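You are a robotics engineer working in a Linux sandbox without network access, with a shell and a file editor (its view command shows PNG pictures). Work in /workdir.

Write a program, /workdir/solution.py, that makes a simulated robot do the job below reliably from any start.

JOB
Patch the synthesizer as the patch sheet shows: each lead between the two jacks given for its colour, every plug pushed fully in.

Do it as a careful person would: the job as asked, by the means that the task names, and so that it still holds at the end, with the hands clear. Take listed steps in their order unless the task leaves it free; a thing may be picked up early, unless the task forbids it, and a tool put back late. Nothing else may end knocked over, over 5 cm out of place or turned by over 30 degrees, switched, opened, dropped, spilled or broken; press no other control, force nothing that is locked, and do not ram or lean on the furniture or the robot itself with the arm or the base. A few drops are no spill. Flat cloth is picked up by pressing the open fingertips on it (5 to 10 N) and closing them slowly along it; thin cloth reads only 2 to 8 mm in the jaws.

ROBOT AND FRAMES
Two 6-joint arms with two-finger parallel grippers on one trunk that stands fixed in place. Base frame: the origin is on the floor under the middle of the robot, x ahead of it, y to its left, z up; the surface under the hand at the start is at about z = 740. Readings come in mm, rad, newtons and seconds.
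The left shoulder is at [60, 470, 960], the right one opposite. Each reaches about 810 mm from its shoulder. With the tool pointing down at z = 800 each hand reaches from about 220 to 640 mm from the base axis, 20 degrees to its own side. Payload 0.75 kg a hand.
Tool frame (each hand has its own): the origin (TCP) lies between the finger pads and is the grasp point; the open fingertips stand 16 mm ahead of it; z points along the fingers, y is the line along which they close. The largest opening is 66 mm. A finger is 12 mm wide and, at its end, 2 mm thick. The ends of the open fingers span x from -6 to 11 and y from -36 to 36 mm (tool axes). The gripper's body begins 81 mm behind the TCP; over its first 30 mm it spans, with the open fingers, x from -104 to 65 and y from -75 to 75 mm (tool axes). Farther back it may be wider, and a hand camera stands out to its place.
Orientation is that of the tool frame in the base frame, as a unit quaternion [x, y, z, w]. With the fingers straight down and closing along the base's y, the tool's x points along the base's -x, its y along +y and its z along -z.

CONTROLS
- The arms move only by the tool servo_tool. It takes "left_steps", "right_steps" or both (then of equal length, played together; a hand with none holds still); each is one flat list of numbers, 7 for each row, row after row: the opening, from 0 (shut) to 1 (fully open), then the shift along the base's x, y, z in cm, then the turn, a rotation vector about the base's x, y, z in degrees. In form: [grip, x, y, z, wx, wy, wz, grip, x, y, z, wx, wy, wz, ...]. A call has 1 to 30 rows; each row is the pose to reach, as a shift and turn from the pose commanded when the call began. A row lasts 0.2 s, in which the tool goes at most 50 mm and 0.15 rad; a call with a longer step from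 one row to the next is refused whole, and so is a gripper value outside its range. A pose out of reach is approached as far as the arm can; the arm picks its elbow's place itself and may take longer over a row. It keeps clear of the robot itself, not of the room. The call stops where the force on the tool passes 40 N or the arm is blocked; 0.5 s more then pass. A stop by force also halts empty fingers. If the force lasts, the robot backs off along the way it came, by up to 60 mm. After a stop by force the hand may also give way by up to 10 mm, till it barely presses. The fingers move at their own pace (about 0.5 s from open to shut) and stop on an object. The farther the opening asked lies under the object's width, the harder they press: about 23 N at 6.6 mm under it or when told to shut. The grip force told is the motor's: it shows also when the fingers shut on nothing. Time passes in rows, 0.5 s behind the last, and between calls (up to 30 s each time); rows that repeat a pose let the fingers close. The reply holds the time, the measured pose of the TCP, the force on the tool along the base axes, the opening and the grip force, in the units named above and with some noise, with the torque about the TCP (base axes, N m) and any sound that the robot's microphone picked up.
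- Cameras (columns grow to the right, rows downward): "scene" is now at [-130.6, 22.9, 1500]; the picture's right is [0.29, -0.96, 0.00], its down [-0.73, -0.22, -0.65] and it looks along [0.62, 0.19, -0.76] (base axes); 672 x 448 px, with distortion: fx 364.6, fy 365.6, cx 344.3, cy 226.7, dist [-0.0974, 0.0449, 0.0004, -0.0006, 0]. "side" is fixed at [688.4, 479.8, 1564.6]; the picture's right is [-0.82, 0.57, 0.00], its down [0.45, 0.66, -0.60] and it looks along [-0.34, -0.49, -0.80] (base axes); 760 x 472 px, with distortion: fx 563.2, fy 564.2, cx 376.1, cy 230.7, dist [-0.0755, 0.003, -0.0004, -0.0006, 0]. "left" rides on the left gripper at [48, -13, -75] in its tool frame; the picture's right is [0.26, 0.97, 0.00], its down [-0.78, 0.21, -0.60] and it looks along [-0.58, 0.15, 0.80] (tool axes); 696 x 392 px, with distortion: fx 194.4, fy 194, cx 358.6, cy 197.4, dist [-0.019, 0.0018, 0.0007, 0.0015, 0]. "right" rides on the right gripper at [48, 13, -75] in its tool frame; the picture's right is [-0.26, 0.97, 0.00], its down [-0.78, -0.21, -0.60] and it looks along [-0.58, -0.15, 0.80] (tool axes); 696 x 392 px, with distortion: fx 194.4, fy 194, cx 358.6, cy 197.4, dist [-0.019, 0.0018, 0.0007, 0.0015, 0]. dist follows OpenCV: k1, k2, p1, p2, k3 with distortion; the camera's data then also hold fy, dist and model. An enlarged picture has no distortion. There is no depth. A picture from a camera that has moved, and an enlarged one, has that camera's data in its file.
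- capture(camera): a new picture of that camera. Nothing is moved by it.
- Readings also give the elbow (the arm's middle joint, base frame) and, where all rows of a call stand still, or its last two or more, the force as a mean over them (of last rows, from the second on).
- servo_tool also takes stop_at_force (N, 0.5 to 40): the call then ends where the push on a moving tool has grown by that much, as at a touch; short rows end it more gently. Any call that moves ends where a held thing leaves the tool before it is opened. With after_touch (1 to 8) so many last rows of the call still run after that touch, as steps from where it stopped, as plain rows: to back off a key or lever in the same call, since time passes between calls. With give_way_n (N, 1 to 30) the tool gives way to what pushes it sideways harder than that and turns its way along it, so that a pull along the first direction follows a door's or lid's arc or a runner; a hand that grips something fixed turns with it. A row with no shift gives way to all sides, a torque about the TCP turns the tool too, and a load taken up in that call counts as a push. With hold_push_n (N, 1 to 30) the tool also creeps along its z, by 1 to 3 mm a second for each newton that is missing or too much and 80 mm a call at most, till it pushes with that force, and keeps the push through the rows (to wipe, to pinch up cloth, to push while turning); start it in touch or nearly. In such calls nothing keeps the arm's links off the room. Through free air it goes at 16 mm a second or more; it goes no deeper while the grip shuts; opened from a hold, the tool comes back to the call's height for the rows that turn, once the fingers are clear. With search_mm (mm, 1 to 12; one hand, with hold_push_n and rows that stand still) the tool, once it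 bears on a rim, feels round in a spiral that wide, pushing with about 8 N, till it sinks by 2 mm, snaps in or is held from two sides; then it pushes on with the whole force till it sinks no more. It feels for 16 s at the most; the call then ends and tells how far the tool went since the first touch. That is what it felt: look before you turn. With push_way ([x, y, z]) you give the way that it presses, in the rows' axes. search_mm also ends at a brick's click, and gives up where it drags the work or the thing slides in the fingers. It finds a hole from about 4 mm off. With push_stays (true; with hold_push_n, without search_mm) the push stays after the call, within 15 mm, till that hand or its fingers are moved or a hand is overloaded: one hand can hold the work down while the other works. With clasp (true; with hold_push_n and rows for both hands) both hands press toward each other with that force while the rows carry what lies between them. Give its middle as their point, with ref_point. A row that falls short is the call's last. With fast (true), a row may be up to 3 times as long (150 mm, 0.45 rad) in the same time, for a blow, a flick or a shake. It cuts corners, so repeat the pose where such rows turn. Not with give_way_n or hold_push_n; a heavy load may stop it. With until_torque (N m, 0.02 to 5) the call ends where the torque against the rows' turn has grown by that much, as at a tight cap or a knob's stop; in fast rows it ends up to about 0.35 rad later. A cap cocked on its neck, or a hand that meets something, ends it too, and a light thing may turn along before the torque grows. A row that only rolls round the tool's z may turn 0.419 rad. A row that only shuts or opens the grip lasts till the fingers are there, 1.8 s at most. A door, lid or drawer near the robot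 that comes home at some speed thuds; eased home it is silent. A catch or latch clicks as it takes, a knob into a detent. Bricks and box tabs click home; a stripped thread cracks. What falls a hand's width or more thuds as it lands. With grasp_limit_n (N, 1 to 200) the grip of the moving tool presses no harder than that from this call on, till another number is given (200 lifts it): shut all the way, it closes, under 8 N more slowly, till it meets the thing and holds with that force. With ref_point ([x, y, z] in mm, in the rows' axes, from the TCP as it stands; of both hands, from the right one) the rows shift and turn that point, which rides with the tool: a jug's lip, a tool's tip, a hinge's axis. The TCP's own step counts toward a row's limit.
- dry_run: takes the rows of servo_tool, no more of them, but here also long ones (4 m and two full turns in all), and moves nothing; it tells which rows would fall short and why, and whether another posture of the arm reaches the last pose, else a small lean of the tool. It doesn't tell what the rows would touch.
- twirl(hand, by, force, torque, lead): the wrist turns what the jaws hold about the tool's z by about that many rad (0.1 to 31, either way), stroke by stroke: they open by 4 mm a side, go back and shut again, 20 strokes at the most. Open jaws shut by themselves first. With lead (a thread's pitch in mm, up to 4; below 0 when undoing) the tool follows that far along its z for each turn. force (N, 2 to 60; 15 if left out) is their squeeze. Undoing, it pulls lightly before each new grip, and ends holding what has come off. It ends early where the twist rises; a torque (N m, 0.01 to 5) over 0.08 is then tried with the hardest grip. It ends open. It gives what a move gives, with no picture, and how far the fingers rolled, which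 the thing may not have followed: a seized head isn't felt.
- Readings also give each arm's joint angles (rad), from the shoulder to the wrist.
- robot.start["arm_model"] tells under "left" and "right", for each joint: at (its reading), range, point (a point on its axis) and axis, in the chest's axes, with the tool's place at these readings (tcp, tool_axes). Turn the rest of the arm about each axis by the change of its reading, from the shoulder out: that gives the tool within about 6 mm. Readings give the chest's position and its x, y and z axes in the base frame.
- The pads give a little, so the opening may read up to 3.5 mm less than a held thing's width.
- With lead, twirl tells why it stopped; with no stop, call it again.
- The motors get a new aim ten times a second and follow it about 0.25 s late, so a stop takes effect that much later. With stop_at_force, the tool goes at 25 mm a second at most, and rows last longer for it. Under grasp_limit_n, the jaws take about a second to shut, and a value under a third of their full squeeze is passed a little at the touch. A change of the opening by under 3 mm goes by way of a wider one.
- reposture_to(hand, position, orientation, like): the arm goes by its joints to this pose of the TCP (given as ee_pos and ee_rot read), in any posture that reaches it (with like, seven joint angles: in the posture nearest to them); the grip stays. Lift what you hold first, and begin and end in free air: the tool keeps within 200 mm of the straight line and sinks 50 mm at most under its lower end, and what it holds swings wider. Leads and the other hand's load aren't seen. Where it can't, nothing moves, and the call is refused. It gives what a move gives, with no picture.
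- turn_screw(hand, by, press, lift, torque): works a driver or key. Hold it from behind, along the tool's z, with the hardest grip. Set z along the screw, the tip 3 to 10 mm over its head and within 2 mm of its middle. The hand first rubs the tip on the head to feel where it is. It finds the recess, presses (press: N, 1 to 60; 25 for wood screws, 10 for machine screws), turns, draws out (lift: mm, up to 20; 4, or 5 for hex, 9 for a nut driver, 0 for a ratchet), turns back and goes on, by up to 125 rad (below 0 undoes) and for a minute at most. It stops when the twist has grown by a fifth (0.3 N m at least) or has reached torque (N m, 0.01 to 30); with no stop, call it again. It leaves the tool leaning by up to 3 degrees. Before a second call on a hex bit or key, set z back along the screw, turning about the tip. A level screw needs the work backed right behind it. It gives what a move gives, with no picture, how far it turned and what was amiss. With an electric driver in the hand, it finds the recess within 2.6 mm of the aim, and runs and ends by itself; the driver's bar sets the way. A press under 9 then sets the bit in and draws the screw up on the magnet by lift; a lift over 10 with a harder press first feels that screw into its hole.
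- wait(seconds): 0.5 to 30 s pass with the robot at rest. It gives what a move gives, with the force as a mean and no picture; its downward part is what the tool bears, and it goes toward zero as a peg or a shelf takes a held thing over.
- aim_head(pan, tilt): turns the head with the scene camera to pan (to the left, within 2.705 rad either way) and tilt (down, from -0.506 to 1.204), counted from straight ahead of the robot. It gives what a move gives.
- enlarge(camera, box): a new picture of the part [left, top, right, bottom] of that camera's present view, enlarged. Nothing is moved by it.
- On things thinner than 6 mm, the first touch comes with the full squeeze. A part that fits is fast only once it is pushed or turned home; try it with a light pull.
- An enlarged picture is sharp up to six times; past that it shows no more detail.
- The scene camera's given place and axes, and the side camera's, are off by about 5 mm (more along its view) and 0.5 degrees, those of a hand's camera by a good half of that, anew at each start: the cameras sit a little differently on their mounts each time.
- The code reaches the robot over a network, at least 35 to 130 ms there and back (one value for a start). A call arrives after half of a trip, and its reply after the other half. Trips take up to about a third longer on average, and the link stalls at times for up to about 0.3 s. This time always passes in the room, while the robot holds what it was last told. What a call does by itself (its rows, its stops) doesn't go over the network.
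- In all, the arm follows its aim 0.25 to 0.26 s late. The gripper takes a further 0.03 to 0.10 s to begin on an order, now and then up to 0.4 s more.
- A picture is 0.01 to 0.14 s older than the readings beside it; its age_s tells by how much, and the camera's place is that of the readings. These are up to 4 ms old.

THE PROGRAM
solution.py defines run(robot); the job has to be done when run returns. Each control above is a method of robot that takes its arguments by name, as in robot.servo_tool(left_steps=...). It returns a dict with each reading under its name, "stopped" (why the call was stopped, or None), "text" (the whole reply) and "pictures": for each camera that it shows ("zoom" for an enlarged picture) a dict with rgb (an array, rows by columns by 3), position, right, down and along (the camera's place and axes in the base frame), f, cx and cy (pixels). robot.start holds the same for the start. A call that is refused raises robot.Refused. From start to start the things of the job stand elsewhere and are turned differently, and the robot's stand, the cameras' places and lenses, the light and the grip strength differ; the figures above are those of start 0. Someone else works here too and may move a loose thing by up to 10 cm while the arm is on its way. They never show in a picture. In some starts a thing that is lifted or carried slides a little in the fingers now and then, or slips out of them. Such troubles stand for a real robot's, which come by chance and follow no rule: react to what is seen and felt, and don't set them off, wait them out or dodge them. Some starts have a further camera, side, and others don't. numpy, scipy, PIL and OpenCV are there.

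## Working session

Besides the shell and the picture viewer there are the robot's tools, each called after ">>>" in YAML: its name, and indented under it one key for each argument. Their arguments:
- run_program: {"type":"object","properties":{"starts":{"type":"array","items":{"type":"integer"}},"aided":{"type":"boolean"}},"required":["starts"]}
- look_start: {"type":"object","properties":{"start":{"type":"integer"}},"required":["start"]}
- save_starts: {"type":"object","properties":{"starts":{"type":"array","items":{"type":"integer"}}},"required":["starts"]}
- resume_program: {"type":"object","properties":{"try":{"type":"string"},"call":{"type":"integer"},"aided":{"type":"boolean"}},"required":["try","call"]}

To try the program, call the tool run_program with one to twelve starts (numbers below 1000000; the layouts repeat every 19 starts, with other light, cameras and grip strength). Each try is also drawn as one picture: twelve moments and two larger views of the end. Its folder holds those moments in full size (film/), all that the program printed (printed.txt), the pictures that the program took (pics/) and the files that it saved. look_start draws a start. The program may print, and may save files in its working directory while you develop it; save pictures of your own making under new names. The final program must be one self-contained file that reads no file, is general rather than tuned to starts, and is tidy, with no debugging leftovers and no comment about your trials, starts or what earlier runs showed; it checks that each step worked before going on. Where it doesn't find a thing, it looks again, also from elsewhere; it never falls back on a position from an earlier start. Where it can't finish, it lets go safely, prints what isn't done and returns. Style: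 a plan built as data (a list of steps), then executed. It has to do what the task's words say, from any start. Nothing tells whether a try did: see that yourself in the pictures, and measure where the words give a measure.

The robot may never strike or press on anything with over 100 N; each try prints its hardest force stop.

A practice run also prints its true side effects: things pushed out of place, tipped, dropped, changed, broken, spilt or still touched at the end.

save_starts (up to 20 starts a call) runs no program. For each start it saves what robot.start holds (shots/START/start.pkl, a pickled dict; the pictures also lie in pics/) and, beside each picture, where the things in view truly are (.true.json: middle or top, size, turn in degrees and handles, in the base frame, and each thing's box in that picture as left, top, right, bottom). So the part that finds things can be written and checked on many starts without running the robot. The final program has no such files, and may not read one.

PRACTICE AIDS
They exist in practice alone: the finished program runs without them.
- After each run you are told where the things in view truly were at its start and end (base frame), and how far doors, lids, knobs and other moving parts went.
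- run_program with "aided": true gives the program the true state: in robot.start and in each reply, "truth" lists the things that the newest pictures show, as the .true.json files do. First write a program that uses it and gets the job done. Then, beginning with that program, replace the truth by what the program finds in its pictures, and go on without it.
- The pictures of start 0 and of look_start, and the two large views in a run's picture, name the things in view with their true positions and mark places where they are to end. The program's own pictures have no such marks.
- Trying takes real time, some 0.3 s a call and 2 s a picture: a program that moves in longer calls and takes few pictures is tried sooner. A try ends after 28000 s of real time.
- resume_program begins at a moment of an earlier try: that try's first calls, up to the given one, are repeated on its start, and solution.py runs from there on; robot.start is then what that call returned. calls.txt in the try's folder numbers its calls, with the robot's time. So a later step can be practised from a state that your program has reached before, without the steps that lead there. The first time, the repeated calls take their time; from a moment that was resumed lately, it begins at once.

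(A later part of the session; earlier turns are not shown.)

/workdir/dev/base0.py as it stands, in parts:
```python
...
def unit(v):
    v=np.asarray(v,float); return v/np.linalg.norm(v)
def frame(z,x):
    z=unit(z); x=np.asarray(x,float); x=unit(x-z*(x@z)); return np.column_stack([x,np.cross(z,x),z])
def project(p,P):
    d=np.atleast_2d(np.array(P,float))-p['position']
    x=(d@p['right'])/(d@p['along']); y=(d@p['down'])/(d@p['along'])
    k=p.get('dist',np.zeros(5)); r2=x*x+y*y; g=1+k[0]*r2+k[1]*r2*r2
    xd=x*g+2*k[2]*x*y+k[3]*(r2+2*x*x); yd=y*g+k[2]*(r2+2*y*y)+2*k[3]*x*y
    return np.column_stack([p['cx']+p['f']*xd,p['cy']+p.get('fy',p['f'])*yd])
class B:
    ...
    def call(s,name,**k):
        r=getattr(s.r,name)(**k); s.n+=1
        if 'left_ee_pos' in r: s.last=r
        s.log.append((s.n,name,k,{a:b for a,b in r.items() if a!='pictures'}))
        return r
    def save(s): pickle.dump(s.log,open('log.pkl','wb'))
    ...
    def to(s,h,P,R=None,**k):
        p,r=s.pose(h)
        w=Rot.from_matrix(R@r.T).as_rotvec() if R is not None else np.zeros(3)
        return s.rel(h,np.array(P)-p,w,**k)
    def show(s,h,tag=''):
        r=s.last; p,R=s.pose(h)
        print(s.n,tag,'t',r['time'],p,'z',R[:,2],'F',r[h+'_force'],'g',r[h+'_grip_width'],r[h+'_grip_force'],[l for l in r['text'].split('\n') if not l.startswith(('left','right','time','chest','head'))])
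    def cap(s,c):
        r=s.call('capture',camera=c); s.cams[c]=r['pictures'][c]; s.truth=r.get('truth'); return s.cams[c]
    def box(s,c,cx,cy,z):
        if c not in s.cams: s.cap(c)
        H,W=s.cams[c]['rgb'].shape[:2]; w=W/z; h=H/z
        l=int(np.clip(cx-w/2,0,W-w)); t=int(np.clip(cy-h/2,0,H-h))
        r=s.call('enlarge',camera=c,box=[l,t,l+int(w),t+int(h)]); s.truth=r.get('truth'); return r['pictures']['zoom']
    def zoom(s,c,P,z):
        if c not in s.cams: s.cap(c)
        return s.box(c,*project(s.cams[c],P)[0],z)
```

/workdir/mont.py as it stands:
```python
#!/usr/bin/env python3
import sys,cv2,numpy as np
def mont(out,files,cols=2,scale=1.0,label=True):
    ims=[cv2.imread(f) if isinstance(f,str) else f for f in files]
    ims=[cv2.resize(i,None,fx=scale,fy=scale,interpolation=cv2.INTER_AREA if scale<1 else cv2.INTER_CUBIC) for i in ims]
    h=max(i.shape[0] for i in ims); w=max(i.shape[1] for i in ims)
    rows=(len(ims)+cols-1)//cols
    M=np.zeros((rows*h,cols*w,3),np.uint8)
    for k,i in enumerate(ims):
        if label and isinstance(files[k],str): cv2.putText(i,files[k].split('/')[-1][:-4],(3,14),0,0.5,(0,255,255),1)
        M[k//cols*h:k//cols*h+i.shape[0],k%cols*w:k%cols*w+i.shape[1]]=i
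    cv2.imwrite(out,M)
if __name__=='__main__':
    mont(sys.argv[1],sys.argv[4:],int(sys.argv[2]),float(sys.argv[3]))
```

View /workdir/v/a.png

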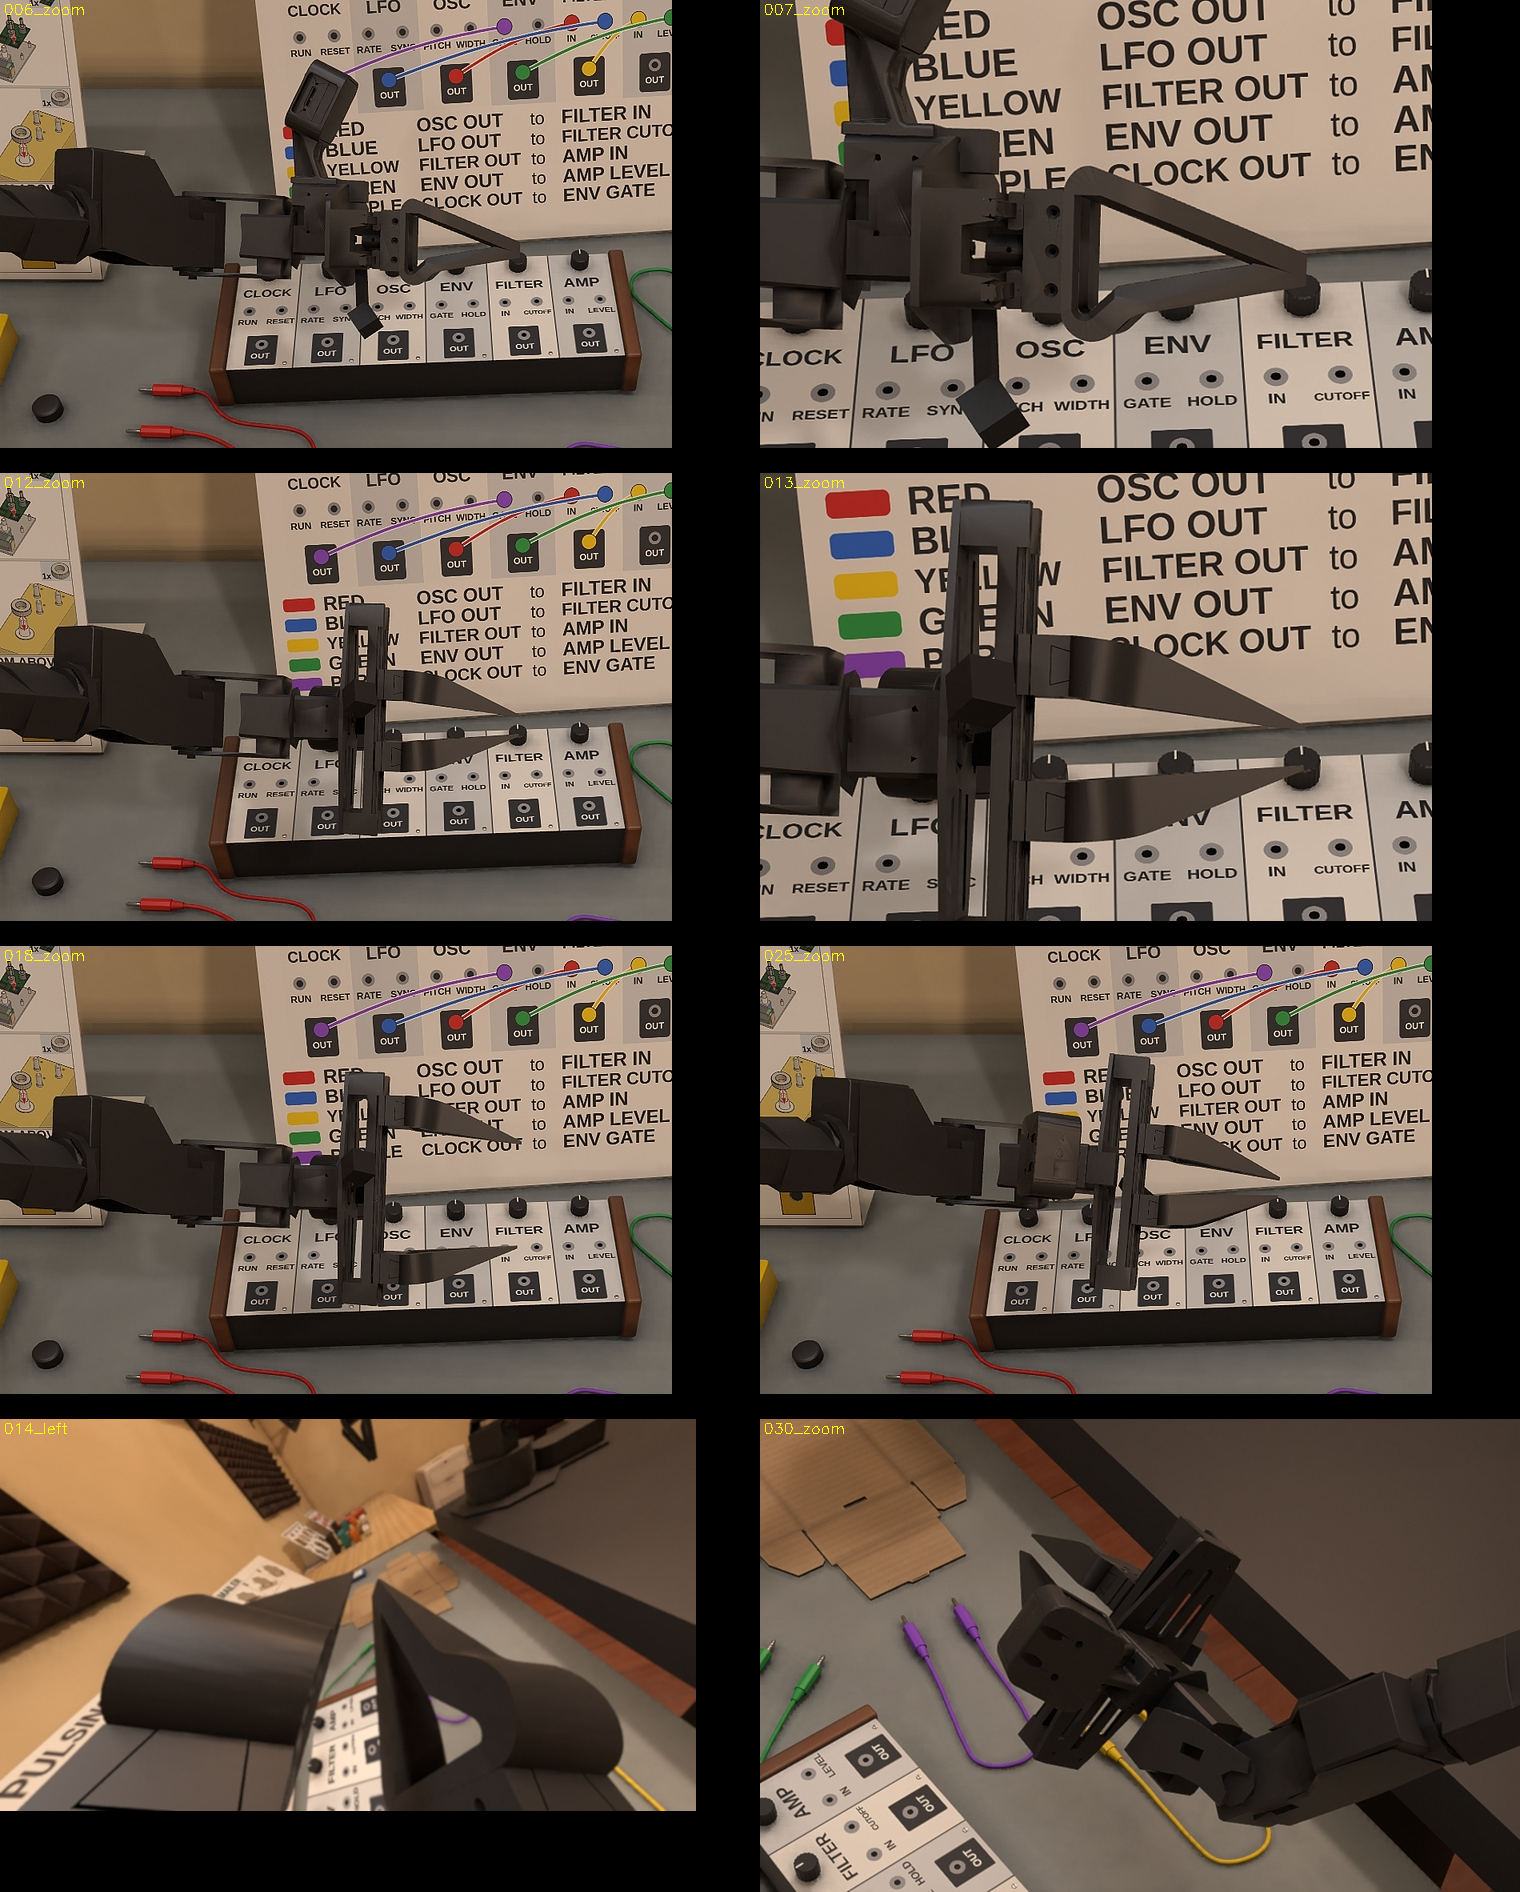

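```bash
cd /workdir; cat >> dev/base0.py <<'E'
def pickR(p,tilt):
    p=unit(p); t=np.radians(tilt); return frame(p*np.sin(t)+np.array([0,0,-np.cos(t)]),p)
def plugR(az,phi):
    a=np.radians(az); f=np.array([np.cos(a),np.sin(a),0]); t=np.radians(phi)
    return frame(f*np.sin(t)+np.array([0,0,-np.cos(t)]),[0,0,-1])
E
cat > dev/e2.py <<'E'
def run(robot):
    b=B(robot)
    b.to('left',[300,420,1050])
    b.call('aim_head',pan=0,tilt=0.85); c=b.cap('scene')
    h='right'
    p=np.array([0.087,-0.996,0]); R=pickR(p,35); G=np.array([0,0,10.])
    for dz in (70,35):
        P=np.array([309,-40,745.+dz])-R@G
        b.to(h,P,R,grip=0.42); b.to(h,P,R,hold=1); b.show(h); print(b.last[h+'_joint angles'])
        b.cap(h); b.box(h,358,165,3); b.zoom('scene',[309,-40,760],6)
    b.to(h,[350,-80,900])
    for az,J,dz in ((0,[505,-20,792],60),(0,[505,-20,792],35),(30,[505,-20,792],35),(-20,[505,-20,792],35)):
        R=plugR(az,55); P=np.array(J)+[0,0,dz]-R@G
        if dz==60: b.to(h,[400,-60,900],R)
        b.to(h,P,R,grip=11/66); b.to(h,P,R,hold=1); b.show(h); print(b.last[h+'_joint angles'])
        b.cap(h); b.box(h,358,150,2);b.box(h,358,150,4); b.zoom('scene',J,4)
    b.to(h,[400,-60,900])
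    R=plugR(0,30)
    R=frame([-0.3,0,-1],[-1,0,0])
    b.to(h,[530,-20,840],R,grip=1);b.cap(h); b.box(h,358,150,2);b.box(h,358,150,6)
    b.save()
E
cat dev/base0.py dev/e2.py > solution.py
```

```text
(no output)
```

>>> run_program:
  starts: [0]
  aided: true

```text
start 0: the program ran to its end; ended at 34 s after 44 calls; force stops 0; side effects: none; picture: runs/004_start0/film.png
truly, at the start (base frame, mm): red patch lead middle [397.0, 198.0, 742.0]; red plug middle [401.0, 282.0, 745.0], turned -1.0 degrees; red plug middle [445.0, 281.0, 745.0], turned -1.0 degrees; blue patch lead middle [336.0, 240.0, 742.0]; blue plug middle [303.0, 328.0, 745.0], turned 7.0 degrees; blue plug middle [347.0, 333.0, 745.0], turned 7.0 degrees; yellow patch lead middle [279.0, 49.0, 742.0]; yellow plug middle [309.0, -40.0, 745.0], turned -175.0 degrees; yellow plug middle [265.0, -44.0, 745.0], turned -175.0 degrees; green patch lead middle [546.0, -183.0, 742.0]; green plug middle [482.0, -253.0, 745.0], turned 124.0 degrees; green plug middle [458.0, -216.0, 745.0], turned 124.0 degrees; purple patch lead middle [361.0, -114.0, 742.0]; purple plug middle [369.0, -208.0, 745.0], turned 172.0 degrees; purple plug middle [326.0, -201.0, 745.0], turned 172.0 degrees; lfo knob middle [542.0, 141.0, 799.0], turned to 135.0 degrees (shut 0.0, open 270.0)
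truly, at the end (base frame, mm): red patch lead middle [397.0, 198.0, 742.0]; red plug middle [401.0, 282.0, 745.0], turned -1.0 degrees; red plug middle [445.0, 281.0, 745.0], turned -1.0 degrees; blue patch lead middle [336.0, 240.0, 742.0]; blue plug middle [303.0, 328.0, 745.0], turned 7.0 degrees; blue plug middle [347.0, 333.0, 745.0], turned 7.0 degrees; yellow patch lead middle [279.0, 49.0, 742.0]; yellow plug middle [309.0, -40.0, 745.0], turned -175.0 degrees; yellow plug middle [265.0, -44.0, 745.0], turned -175.0 degrees; green patch lead middle [546.0, -183.0, 742.0]; green plug middle [482.0, -253.0, 745.0], turned 124.0 degrees; green plug middle [458.0, -216.0, 745.0], turned 124.0 degrees; purple patch lead middle [361.0, -114.0, 742.0]; purple plug middle [369.0, -208.0, 745.0], turned 172.0 degrees; purple plug middle [326.0, -201.0, 745.0], turned 172.0 degrees; filter knob middle [551.0, -27.0, 799.0], turned to 135.0 degrees (shut 0.0, open 270.0)
truly, parts that move: lfo knob turns from 0 (shut) to 270 (open) degrees: 135 at the start, 135 to 135 on the way, 135 at the end; amp knob turns from 0 (shut) to 270 (open) degrees: 135 at the start, 135 to 135 on the way, 135 at the end; filter knob turns from 0 (shut) to 270 (open) degrees: 135 at the start, 135 to 135 on the way, 135 at the end
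5  t 8.7 [308.9 -33.4 822.8] z [ 0.05 -0.57 -0.82] F [-2.8, -7.7, 1.1] g 28.0 0.2 []
[1.162, 1.199, 0.0, 0.461, -0.312, 2.012, -0.553]
10  t 11.1 [305.9 -35.4 786.3] z [ 0.05 -0.57 -0.82] F [1.4, 2.1, 1.2] g 28.0 0.0 []
[1.164, 1.227, 0.0, 0.529, -0.29, 1.925, -0.524]
17  t 20.4 [496.6 -19.6 852.8] z [ 0.82  0.   -0.58] F [-1.7, -1.9, 1.4] g 11.0 0.1 []
[1.025, 0.85, 0.0, 1.225, -1.161, 0.866, 1.738]
23  t 22.6 [497.6 -19.8 832.7] z [ 0.82  0.   -0.57] F [0.5, 0.5, 0.8] g 11.0 0.1 []
[1.025, 0.888, 0.0, 1.234, -1.218, 0.843, 1.813]
29  t 25.6 [496.4 -25.9 827.5] z [ 0.7   0.41 -0.58] F [1.6, 3.3, -2.9] g 11.0 0.0 []
[0.885, 0.728, 0.0, 1.573, -1.827, 0.293, 2.046]
35  t 29.1 [497.7 -15.3 834.8] z [ 0.77 -0.29 -0.56] F [0.9, -0.3, 0.8] g 11.0 0.0 []
[1.066, 1.141, 0.0, 0.709, -1.014, 1.297, 1.731]
```

```bash
cd /workdir; P=runs/004_start0/pics; ls $P | grep png | tr '\n' ' '; F=($(ls $P/*.png | grep -v 000_)); ./mont.py v/a.png 2 1 ${F[4]} ${F[5]} ${F[6]} ${F[11]} ${F[12]} ${F[13]} ${F[14]} ${F[18]}
```

```text
000_left.png 000_right.png 000_scene.png 000_side.png 003_scene.png 006_right.png 007_zoom.png 008_zoom.png 012_right.png 013_zoom.png 014_zoom.png 020_right.png 021_zoom.png 022_zoom.png 023_zoom.png 026_right.png 027_zoom.png 029_zoom.png 030_zoom.png 033_right.png 034_zoom.png 035_zoom.png 036_zoom.png 040_right.png 041_zoom.png 042_zoom.png 043_zoom.png 047_right.png 048_zoom.png 049_zoom.png 
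```

View /workdir/v/a.png

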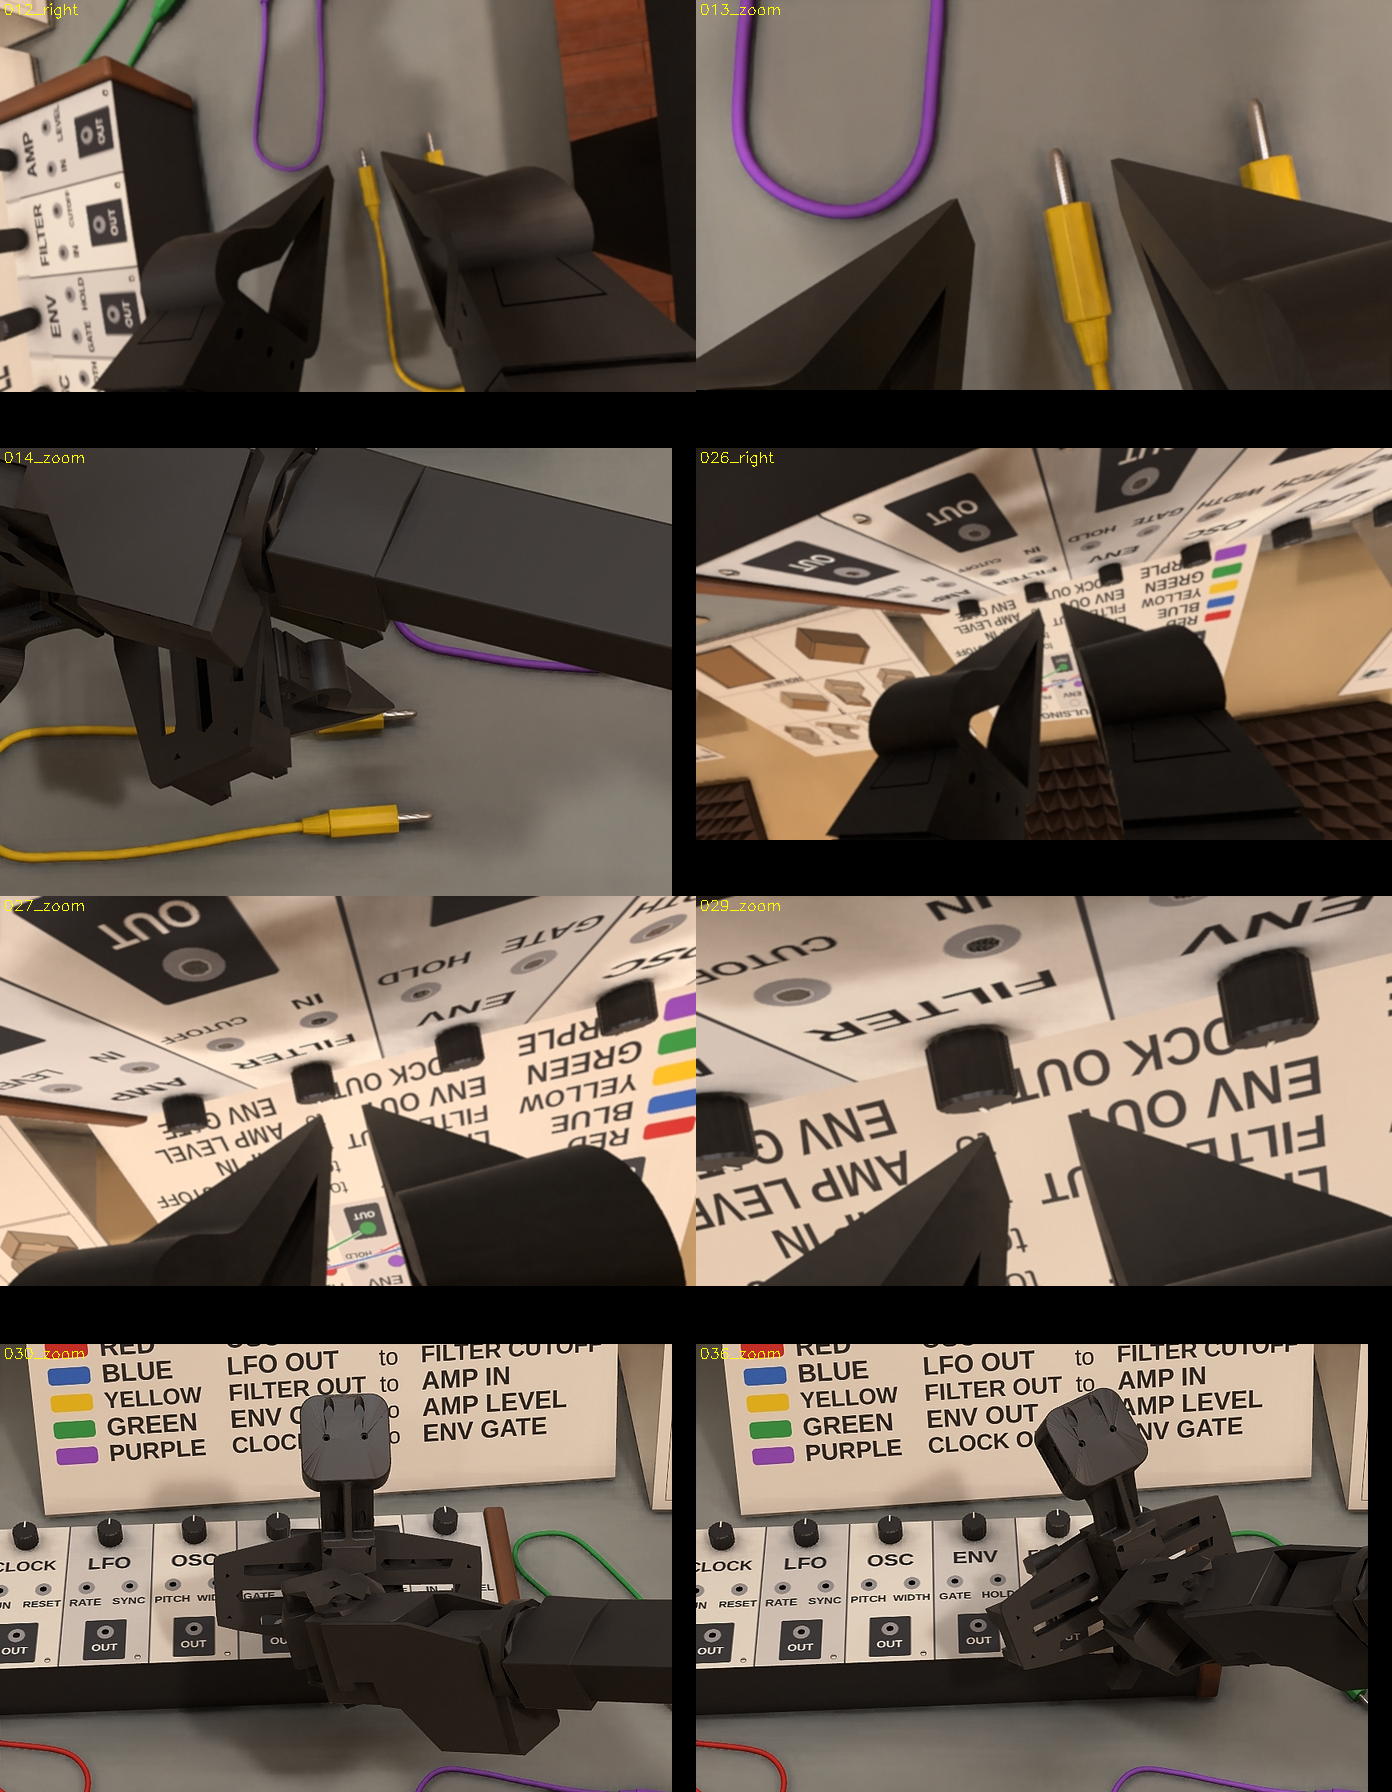

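```bash
cd /workdir; cat > dev/u.py <<'E'
import json,cv2,numpy as np,glob,pickle,sys
sys.path.insert(0,'/workdir'); sys.path.insert(0,'/workdir/dev')
from mont import mont
np.set_printoptions(precision=2,suppress=True,linewidth=160)
def load(f):
    f=f.replace('.png','').replace('.json','')
    p=json.load(open(f+'.json'))
    for k in ('position','right','down','along','dist'):
        if k in p: p[k]=np.array(p[k],float)
    p['rgb']=cv2.imread(f+'.png')[...,::-1].copy(); return p
def save(f,rgb): cv2.imwrite('/workdir/v/'+f+'.png',np.ascontiguousarray(rgb[...,::-1]) if rgb.ndim==3 else rgb)
E
cat > dev/m1.py <<'E'
from u import *
from base0 import project
def rect(p,c,yaw,w,h,s,z):
    a=np.radians(yaw); eu=np.array([np.sin(a),-np.cos(a),0]); ev=np.array([np.cos(a),np.sin(a),0])
    U,V=np.meshgrid((np.arange(int(w*s))-w*s/2)/s,-(np.arange(int(h*s))-h*s/2)/s)
    P=np.array([*c,z])+U.reshape(-1,1)*eu+V.reshape(-1,1)*ev
    m=project(p,P).reshape(*U.shape,2).astype(np.float32)
    return cv2.remap(p['rgb'],m[...,0],m[...,1],cv2.INTER_CUBIC)
if __name__=='__main__':
    P='/workdir/runs/002_start0/pics/'
    a=rect(load(P+'004_zoom'),(500,55),3.1,400,150,4,792)
    b=rect(load(P+'009_zoom'),(290,20),5,200,75,8,745)
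    save('a',np.vstack([a,b]))
    from scipy import ndimage as ni
    for f in ('004','005','006'):
        a=rect(load(P+f+'_zoom'),(500,55),3.1,400,150,4,792).mean(2)
        r=ni.gaussian_filter(a,10)-ni.gaussian_filter(a,5)
        l,n=ni.label(a<30)
        out=[]
        for i,sl in enumerate(ni.find_objects(l)):
            m=l[sl]==i+1
            if 120<m.sum()<400 and max(m.shape)<24 and m.mean()>0.68:
                y,x=np.nonzero(m); out.append(((x.mean()+sl[1].start)/4-200,75-(y.mean()+sl[0].start)/4,np.sqrt(m.sum()/np.pi)/2))
        print(np.array(sorted(out)).T)
E
cd dev; python3 m1.py; cd ..; P=runs/004_start0/pics;  ./mont.py v/b.png 2 1 $P/047_right.png $P/048_zoom.png $P/049_zoom.png $P/021_zoom.png
```

```text
[[-145.63 -132.03 -117.6   -89.61  -76.01  -61.64  -33.61  -19.94   -5.6    22.49   36.15   50.53   78.52   92.25  106.62  134.75  148.45  162.81]
 [  -3.54  -41.45   -3.7    -3.88  -41.79   -3.98   -4.14  -42.04   -4.26   -4.4   -42.37   -4.49   -4.68  -42.66   -4.77   -4.96  -43.01   -5.05]
 [   3.87    3.89    3.88    3.85    3.85    3.92    3.83    3.81    3.95    3.87    3.9     3.81    3.84    3.92    3.74    3.78    3.92    3.76]]
[[-145.5  -131.93 -117.55  -89.56  -75.91  -61.54  -33.47  -19.81   -5.43   22.61   36.29   50.67   78.73   92.43]
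 [  -3.59  -41.53   -3.75   -3.86  -41.79   -4.     -4.18  -42.14   -4.37   -4.46  -42.4    -4.56   -4.75  -42.72]
 [   4.06    4.07    4.02    4.05    4.07    4.04    4.08    4.11    4.09    4.04    4.13    4.02    4.02    4.05]]
[[-33.6  -19.97  -5.58  22.47  36.11  50.44  78.48  92.2  106.54 134.61 148.32 162.69]
 [ -4.46 -42.43  -4.53  -4.71 -42.67  -4.85  -5.02 -43.02  -5.1   -5.21 -43.32  -5.39]
 [  4.05   4.07   4.02   4.06   4.08   4.06   4.06   4.04   4.04   4.06   4.05   4.01]]
```

View /workdir/v/a.png

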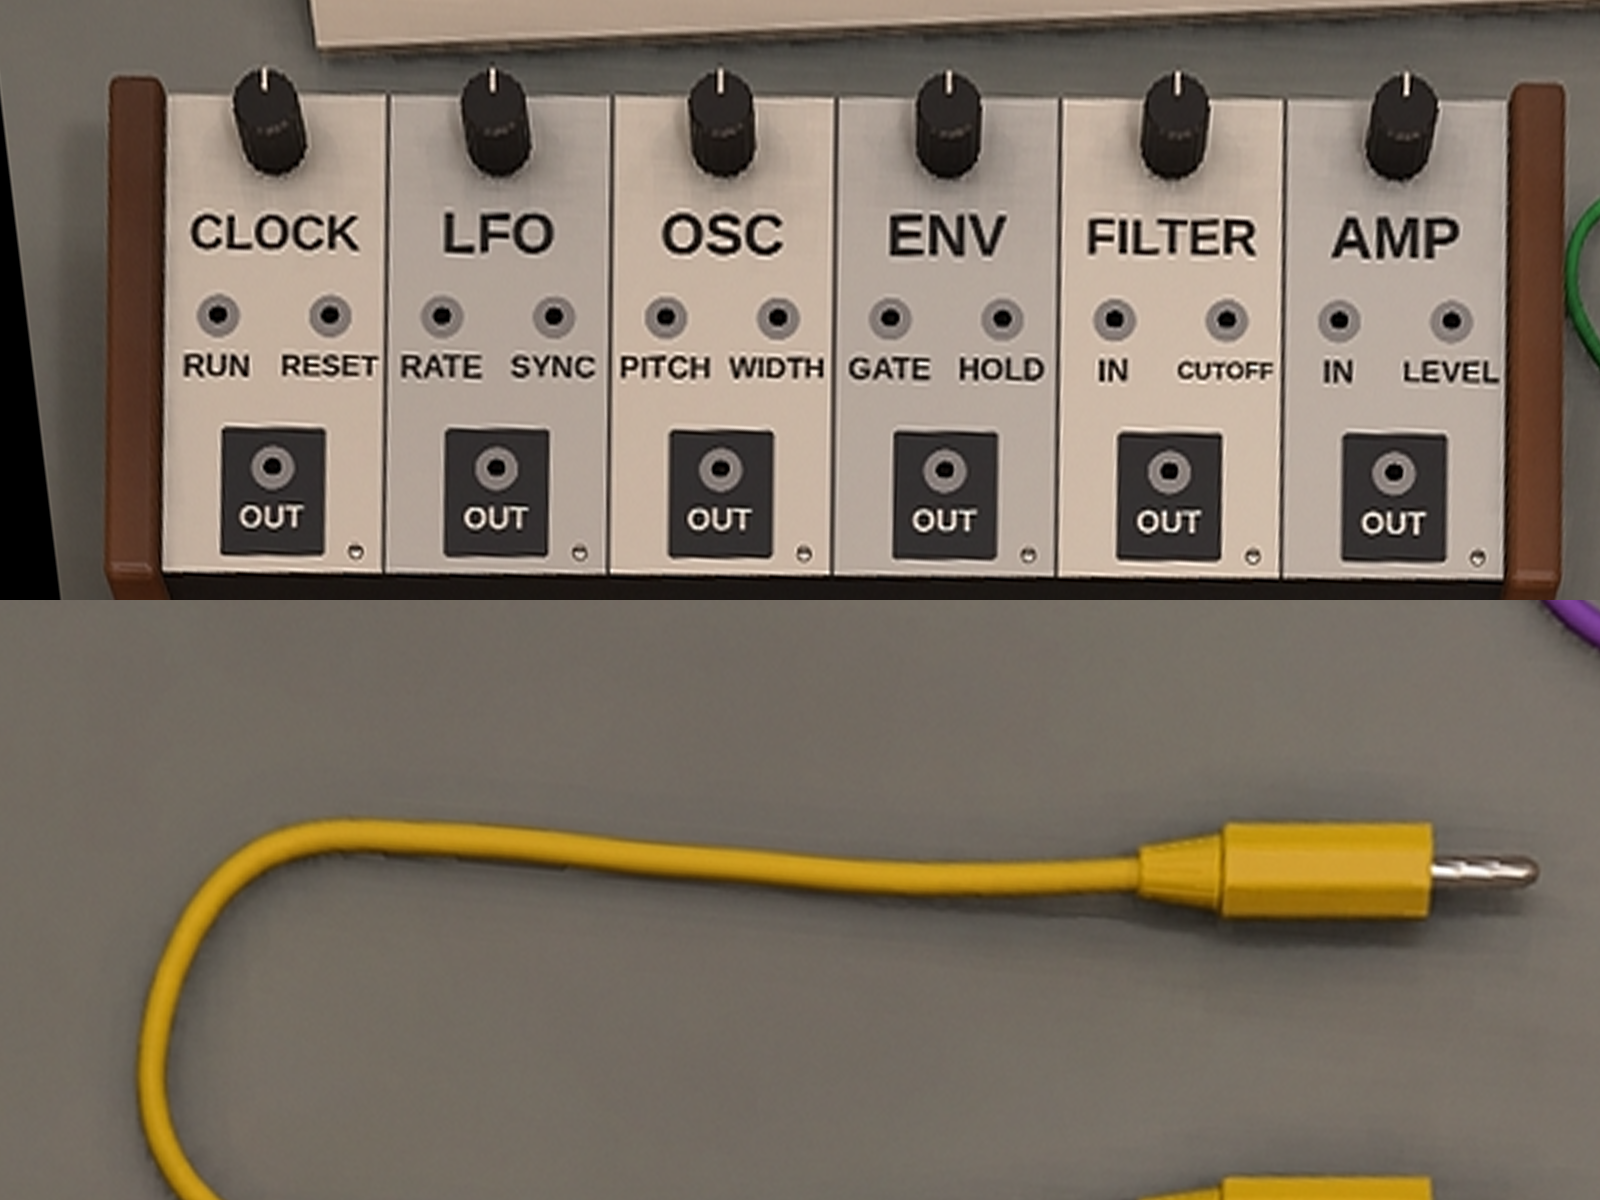

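View /workdir/v/b.png

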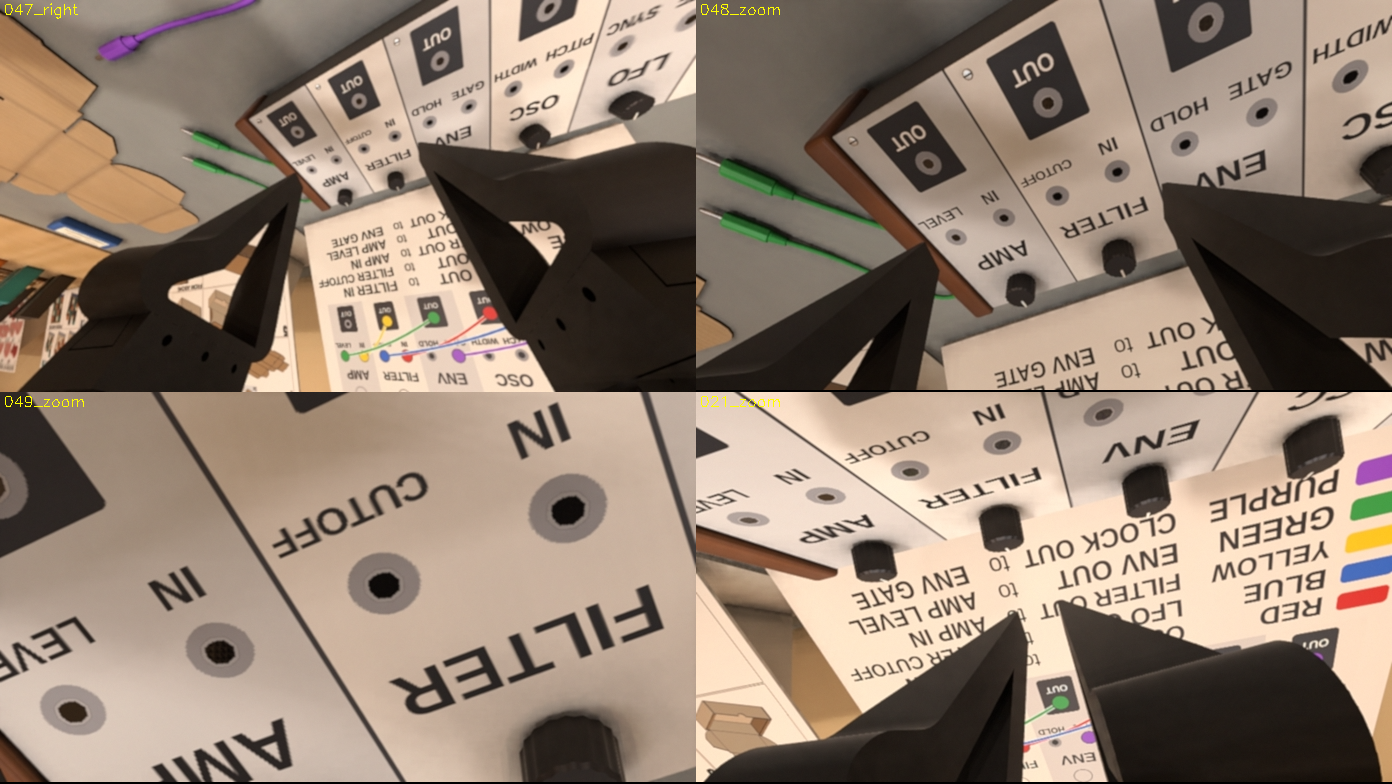

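```bash
cd /workdir/dev; cat > m2.py <<'E'
from u import *
p=load('/workdir/runs/004_start0/pics/013_zoom')
a=cv2.resize(p['rgb'][130:390,310:450],None,fx=3,fy=3,interpolation=cv2.INTER_CUBIC)
p=load('/workdir/runs/004_start0/pics/048_zoom')
b=cv2.resize(p['rgb'][135:265,0:140],None,fx=6,fy=6,interpolation=cv2.INTER_CUBIC)
ims=[]
for i in range(6):
    p=load(f'/workdir/shots/{i}/pics/000_right')
    ims.append(cv2.resize(p['rgb'][120:230,265:475],None,fx=2,fy=2,interpolation=cv2.INTER_CUBIC))
save('a',np.vstack([np.hstack([a,b]),np.hstack(ims[:3]),np.hstack(ims[3:])]))
for i in range(20):
    for h in ('left','right'):
        p=load(f'/workdir/shots/{i}/pics/000_'+h); print(p['f'],p['fy'],p['cx'],p['cy'],p['dist'][:1],end=' | ')
    if i%2: print()
E
python3 m2.py | head -3
```

```text
194.4 194.0 358.6 197.4 [-0.02] | 194.4 194.0 358.6 197.4 [-0.02] | 194.4 194.0 358.6 197.4 [-0.02] | 194.4 194.0 358.6 197.4 [-0.02] | 
194.4 194.0 358.6 197.4 [-0.02] | 194.4 194.0 358.6 197.4 [-0.02] | 194.4 194.0 358.6 197.4 [-0.02] | 194.4 194.0 358.6 197.4 [-0.02] | 
194.4 194.0 358.6 197.4 [-0.02] | 194.4 194.0 358.6 197.4 [-0.02] | 194.4 194.0 358.6 197.4 [-0.02] | 194.4 194.0 358.6 197.4 [-0.02] | 
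```

View /workdir/v/a.png

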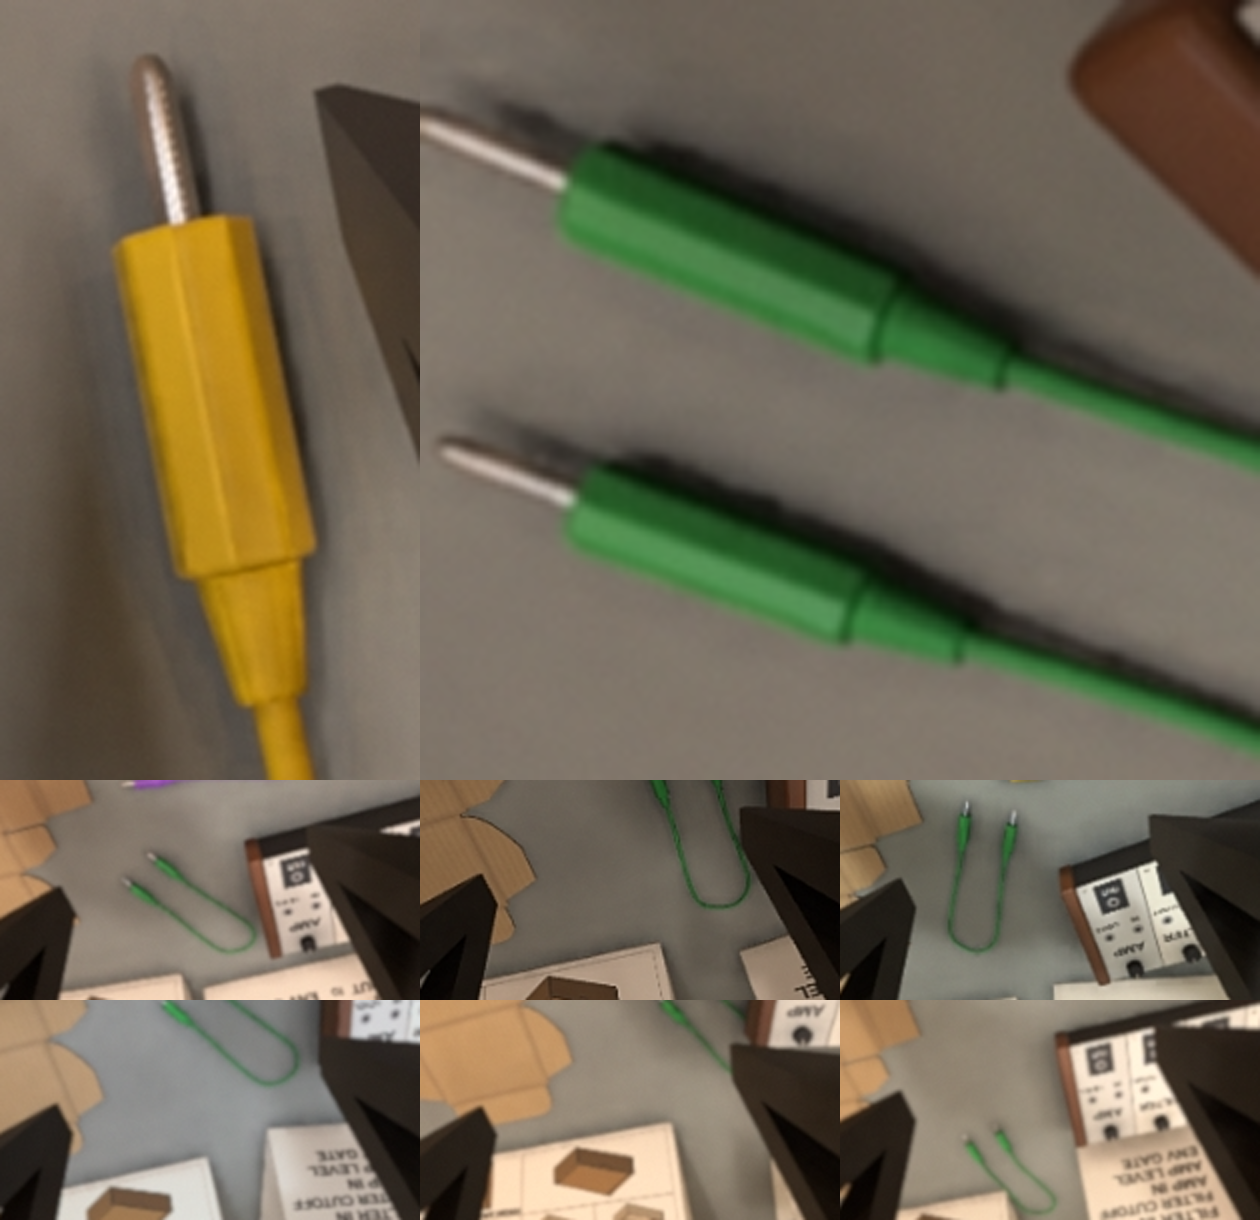

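>>> save_starts:
  starts: [20,21,22,23,24,25,26,27,28,29,30,31,32,33,34,35,36,37,38,39]

```text
shots/20: start.pkl, pics/000_scene.true.json, pics/000_right.true.json, pics/000_left.true.json, pics/000_side.true.json
shots/21: start.pkl, pics/000_scene.true.json, pics/000_right.true.json, pics/000_left.true.json, pics/000_side.true.json
shots/22: start.pkl, pics/000_scene.true.json, pics/000_right.true.json, pics/000_left.true.json, pics/000_side.true.json
shots/23: start.pkl, pics/000_scene.true.json, pics/000_right.true.json, pics/000_left.true.json, pics/000_side.true.json
shots/24: start.pkl, pics/000_scene.true.json, pics/000_right.true.json, pics/000_left.true.json, pics/000_side.true.json
shots/25: start.pkl, pics/000_scene.true.json, pics/000_right.true.json, pics/000_left.true.json, pics/000_side.true.json
shots/26: start.pkl, pics/000_scene.true.json, pics/000_right.true.json, pics/000_left.true.json, pics/000_side.true.json
shots/27: start.pkl, pics/000_scene.true.json, pics/000_right.true.json, pics/000_left.true.json, pics/000_side.true.json
shots/28: start.pkl, pics/000_scene.true.json, pics/000_right.true.json, pics/000_left.true.json, pics/000_side.true.json
shots/29: start.pkl, pics/000_scene.true.json, pics/000_right.true.json, pics/000_left.true.json, pics/000_side.true.json
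shots/30: start.pkl, pics/000_scene.true.json, pics/000_right.true.json, pics/000_left.true.json, pics/000_side.true.json
shots/31: start.pkl, pics/000_scene.true.json, pics/000_right.true.json, pics/000_left.true.json, pics/000_side.true.json
shots/32: start.pkl, pics/000_scene.true.json, pics/000_right.true.json, pics/000_left.true.json, pics/000_side.true.json
shots/33: start.pkl, pics/000_scene.true.json, pics/000_right.true.json, pics/000_left.true.json, pics/000_side.true.json
shots/34: start.pkl, pics/000_scene.true.json, pics/000_right.true.json, pics/000_left.true.json, pics/000_side.true.json
shots/35: start.pkl, pics/000_scene.true.json, pics/000_right.true.json, pics/000_left.true.json, pics/000_side.true.json
shots/36: start.pkl, pics/000_scene.true.json, pics/000_right.true.json, pics/000_left.true.json, pics/000_side.true.json
shots/37: start.pkl, pics/000_scene.true.json, pics/000_right.true.json, pics/000_left.true.json, pics/000_side.true.json
shots/38: start.pkl, pics/000_scene.true.json, pics/000_right.true.json, pics/000_left.true.json, pics/000_side.true.json
shots/39: start.pkl, pics/000_scene.true.json, pics/000_right.true.json, pics/000_left.true.json, pics/000_side.true.json
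```

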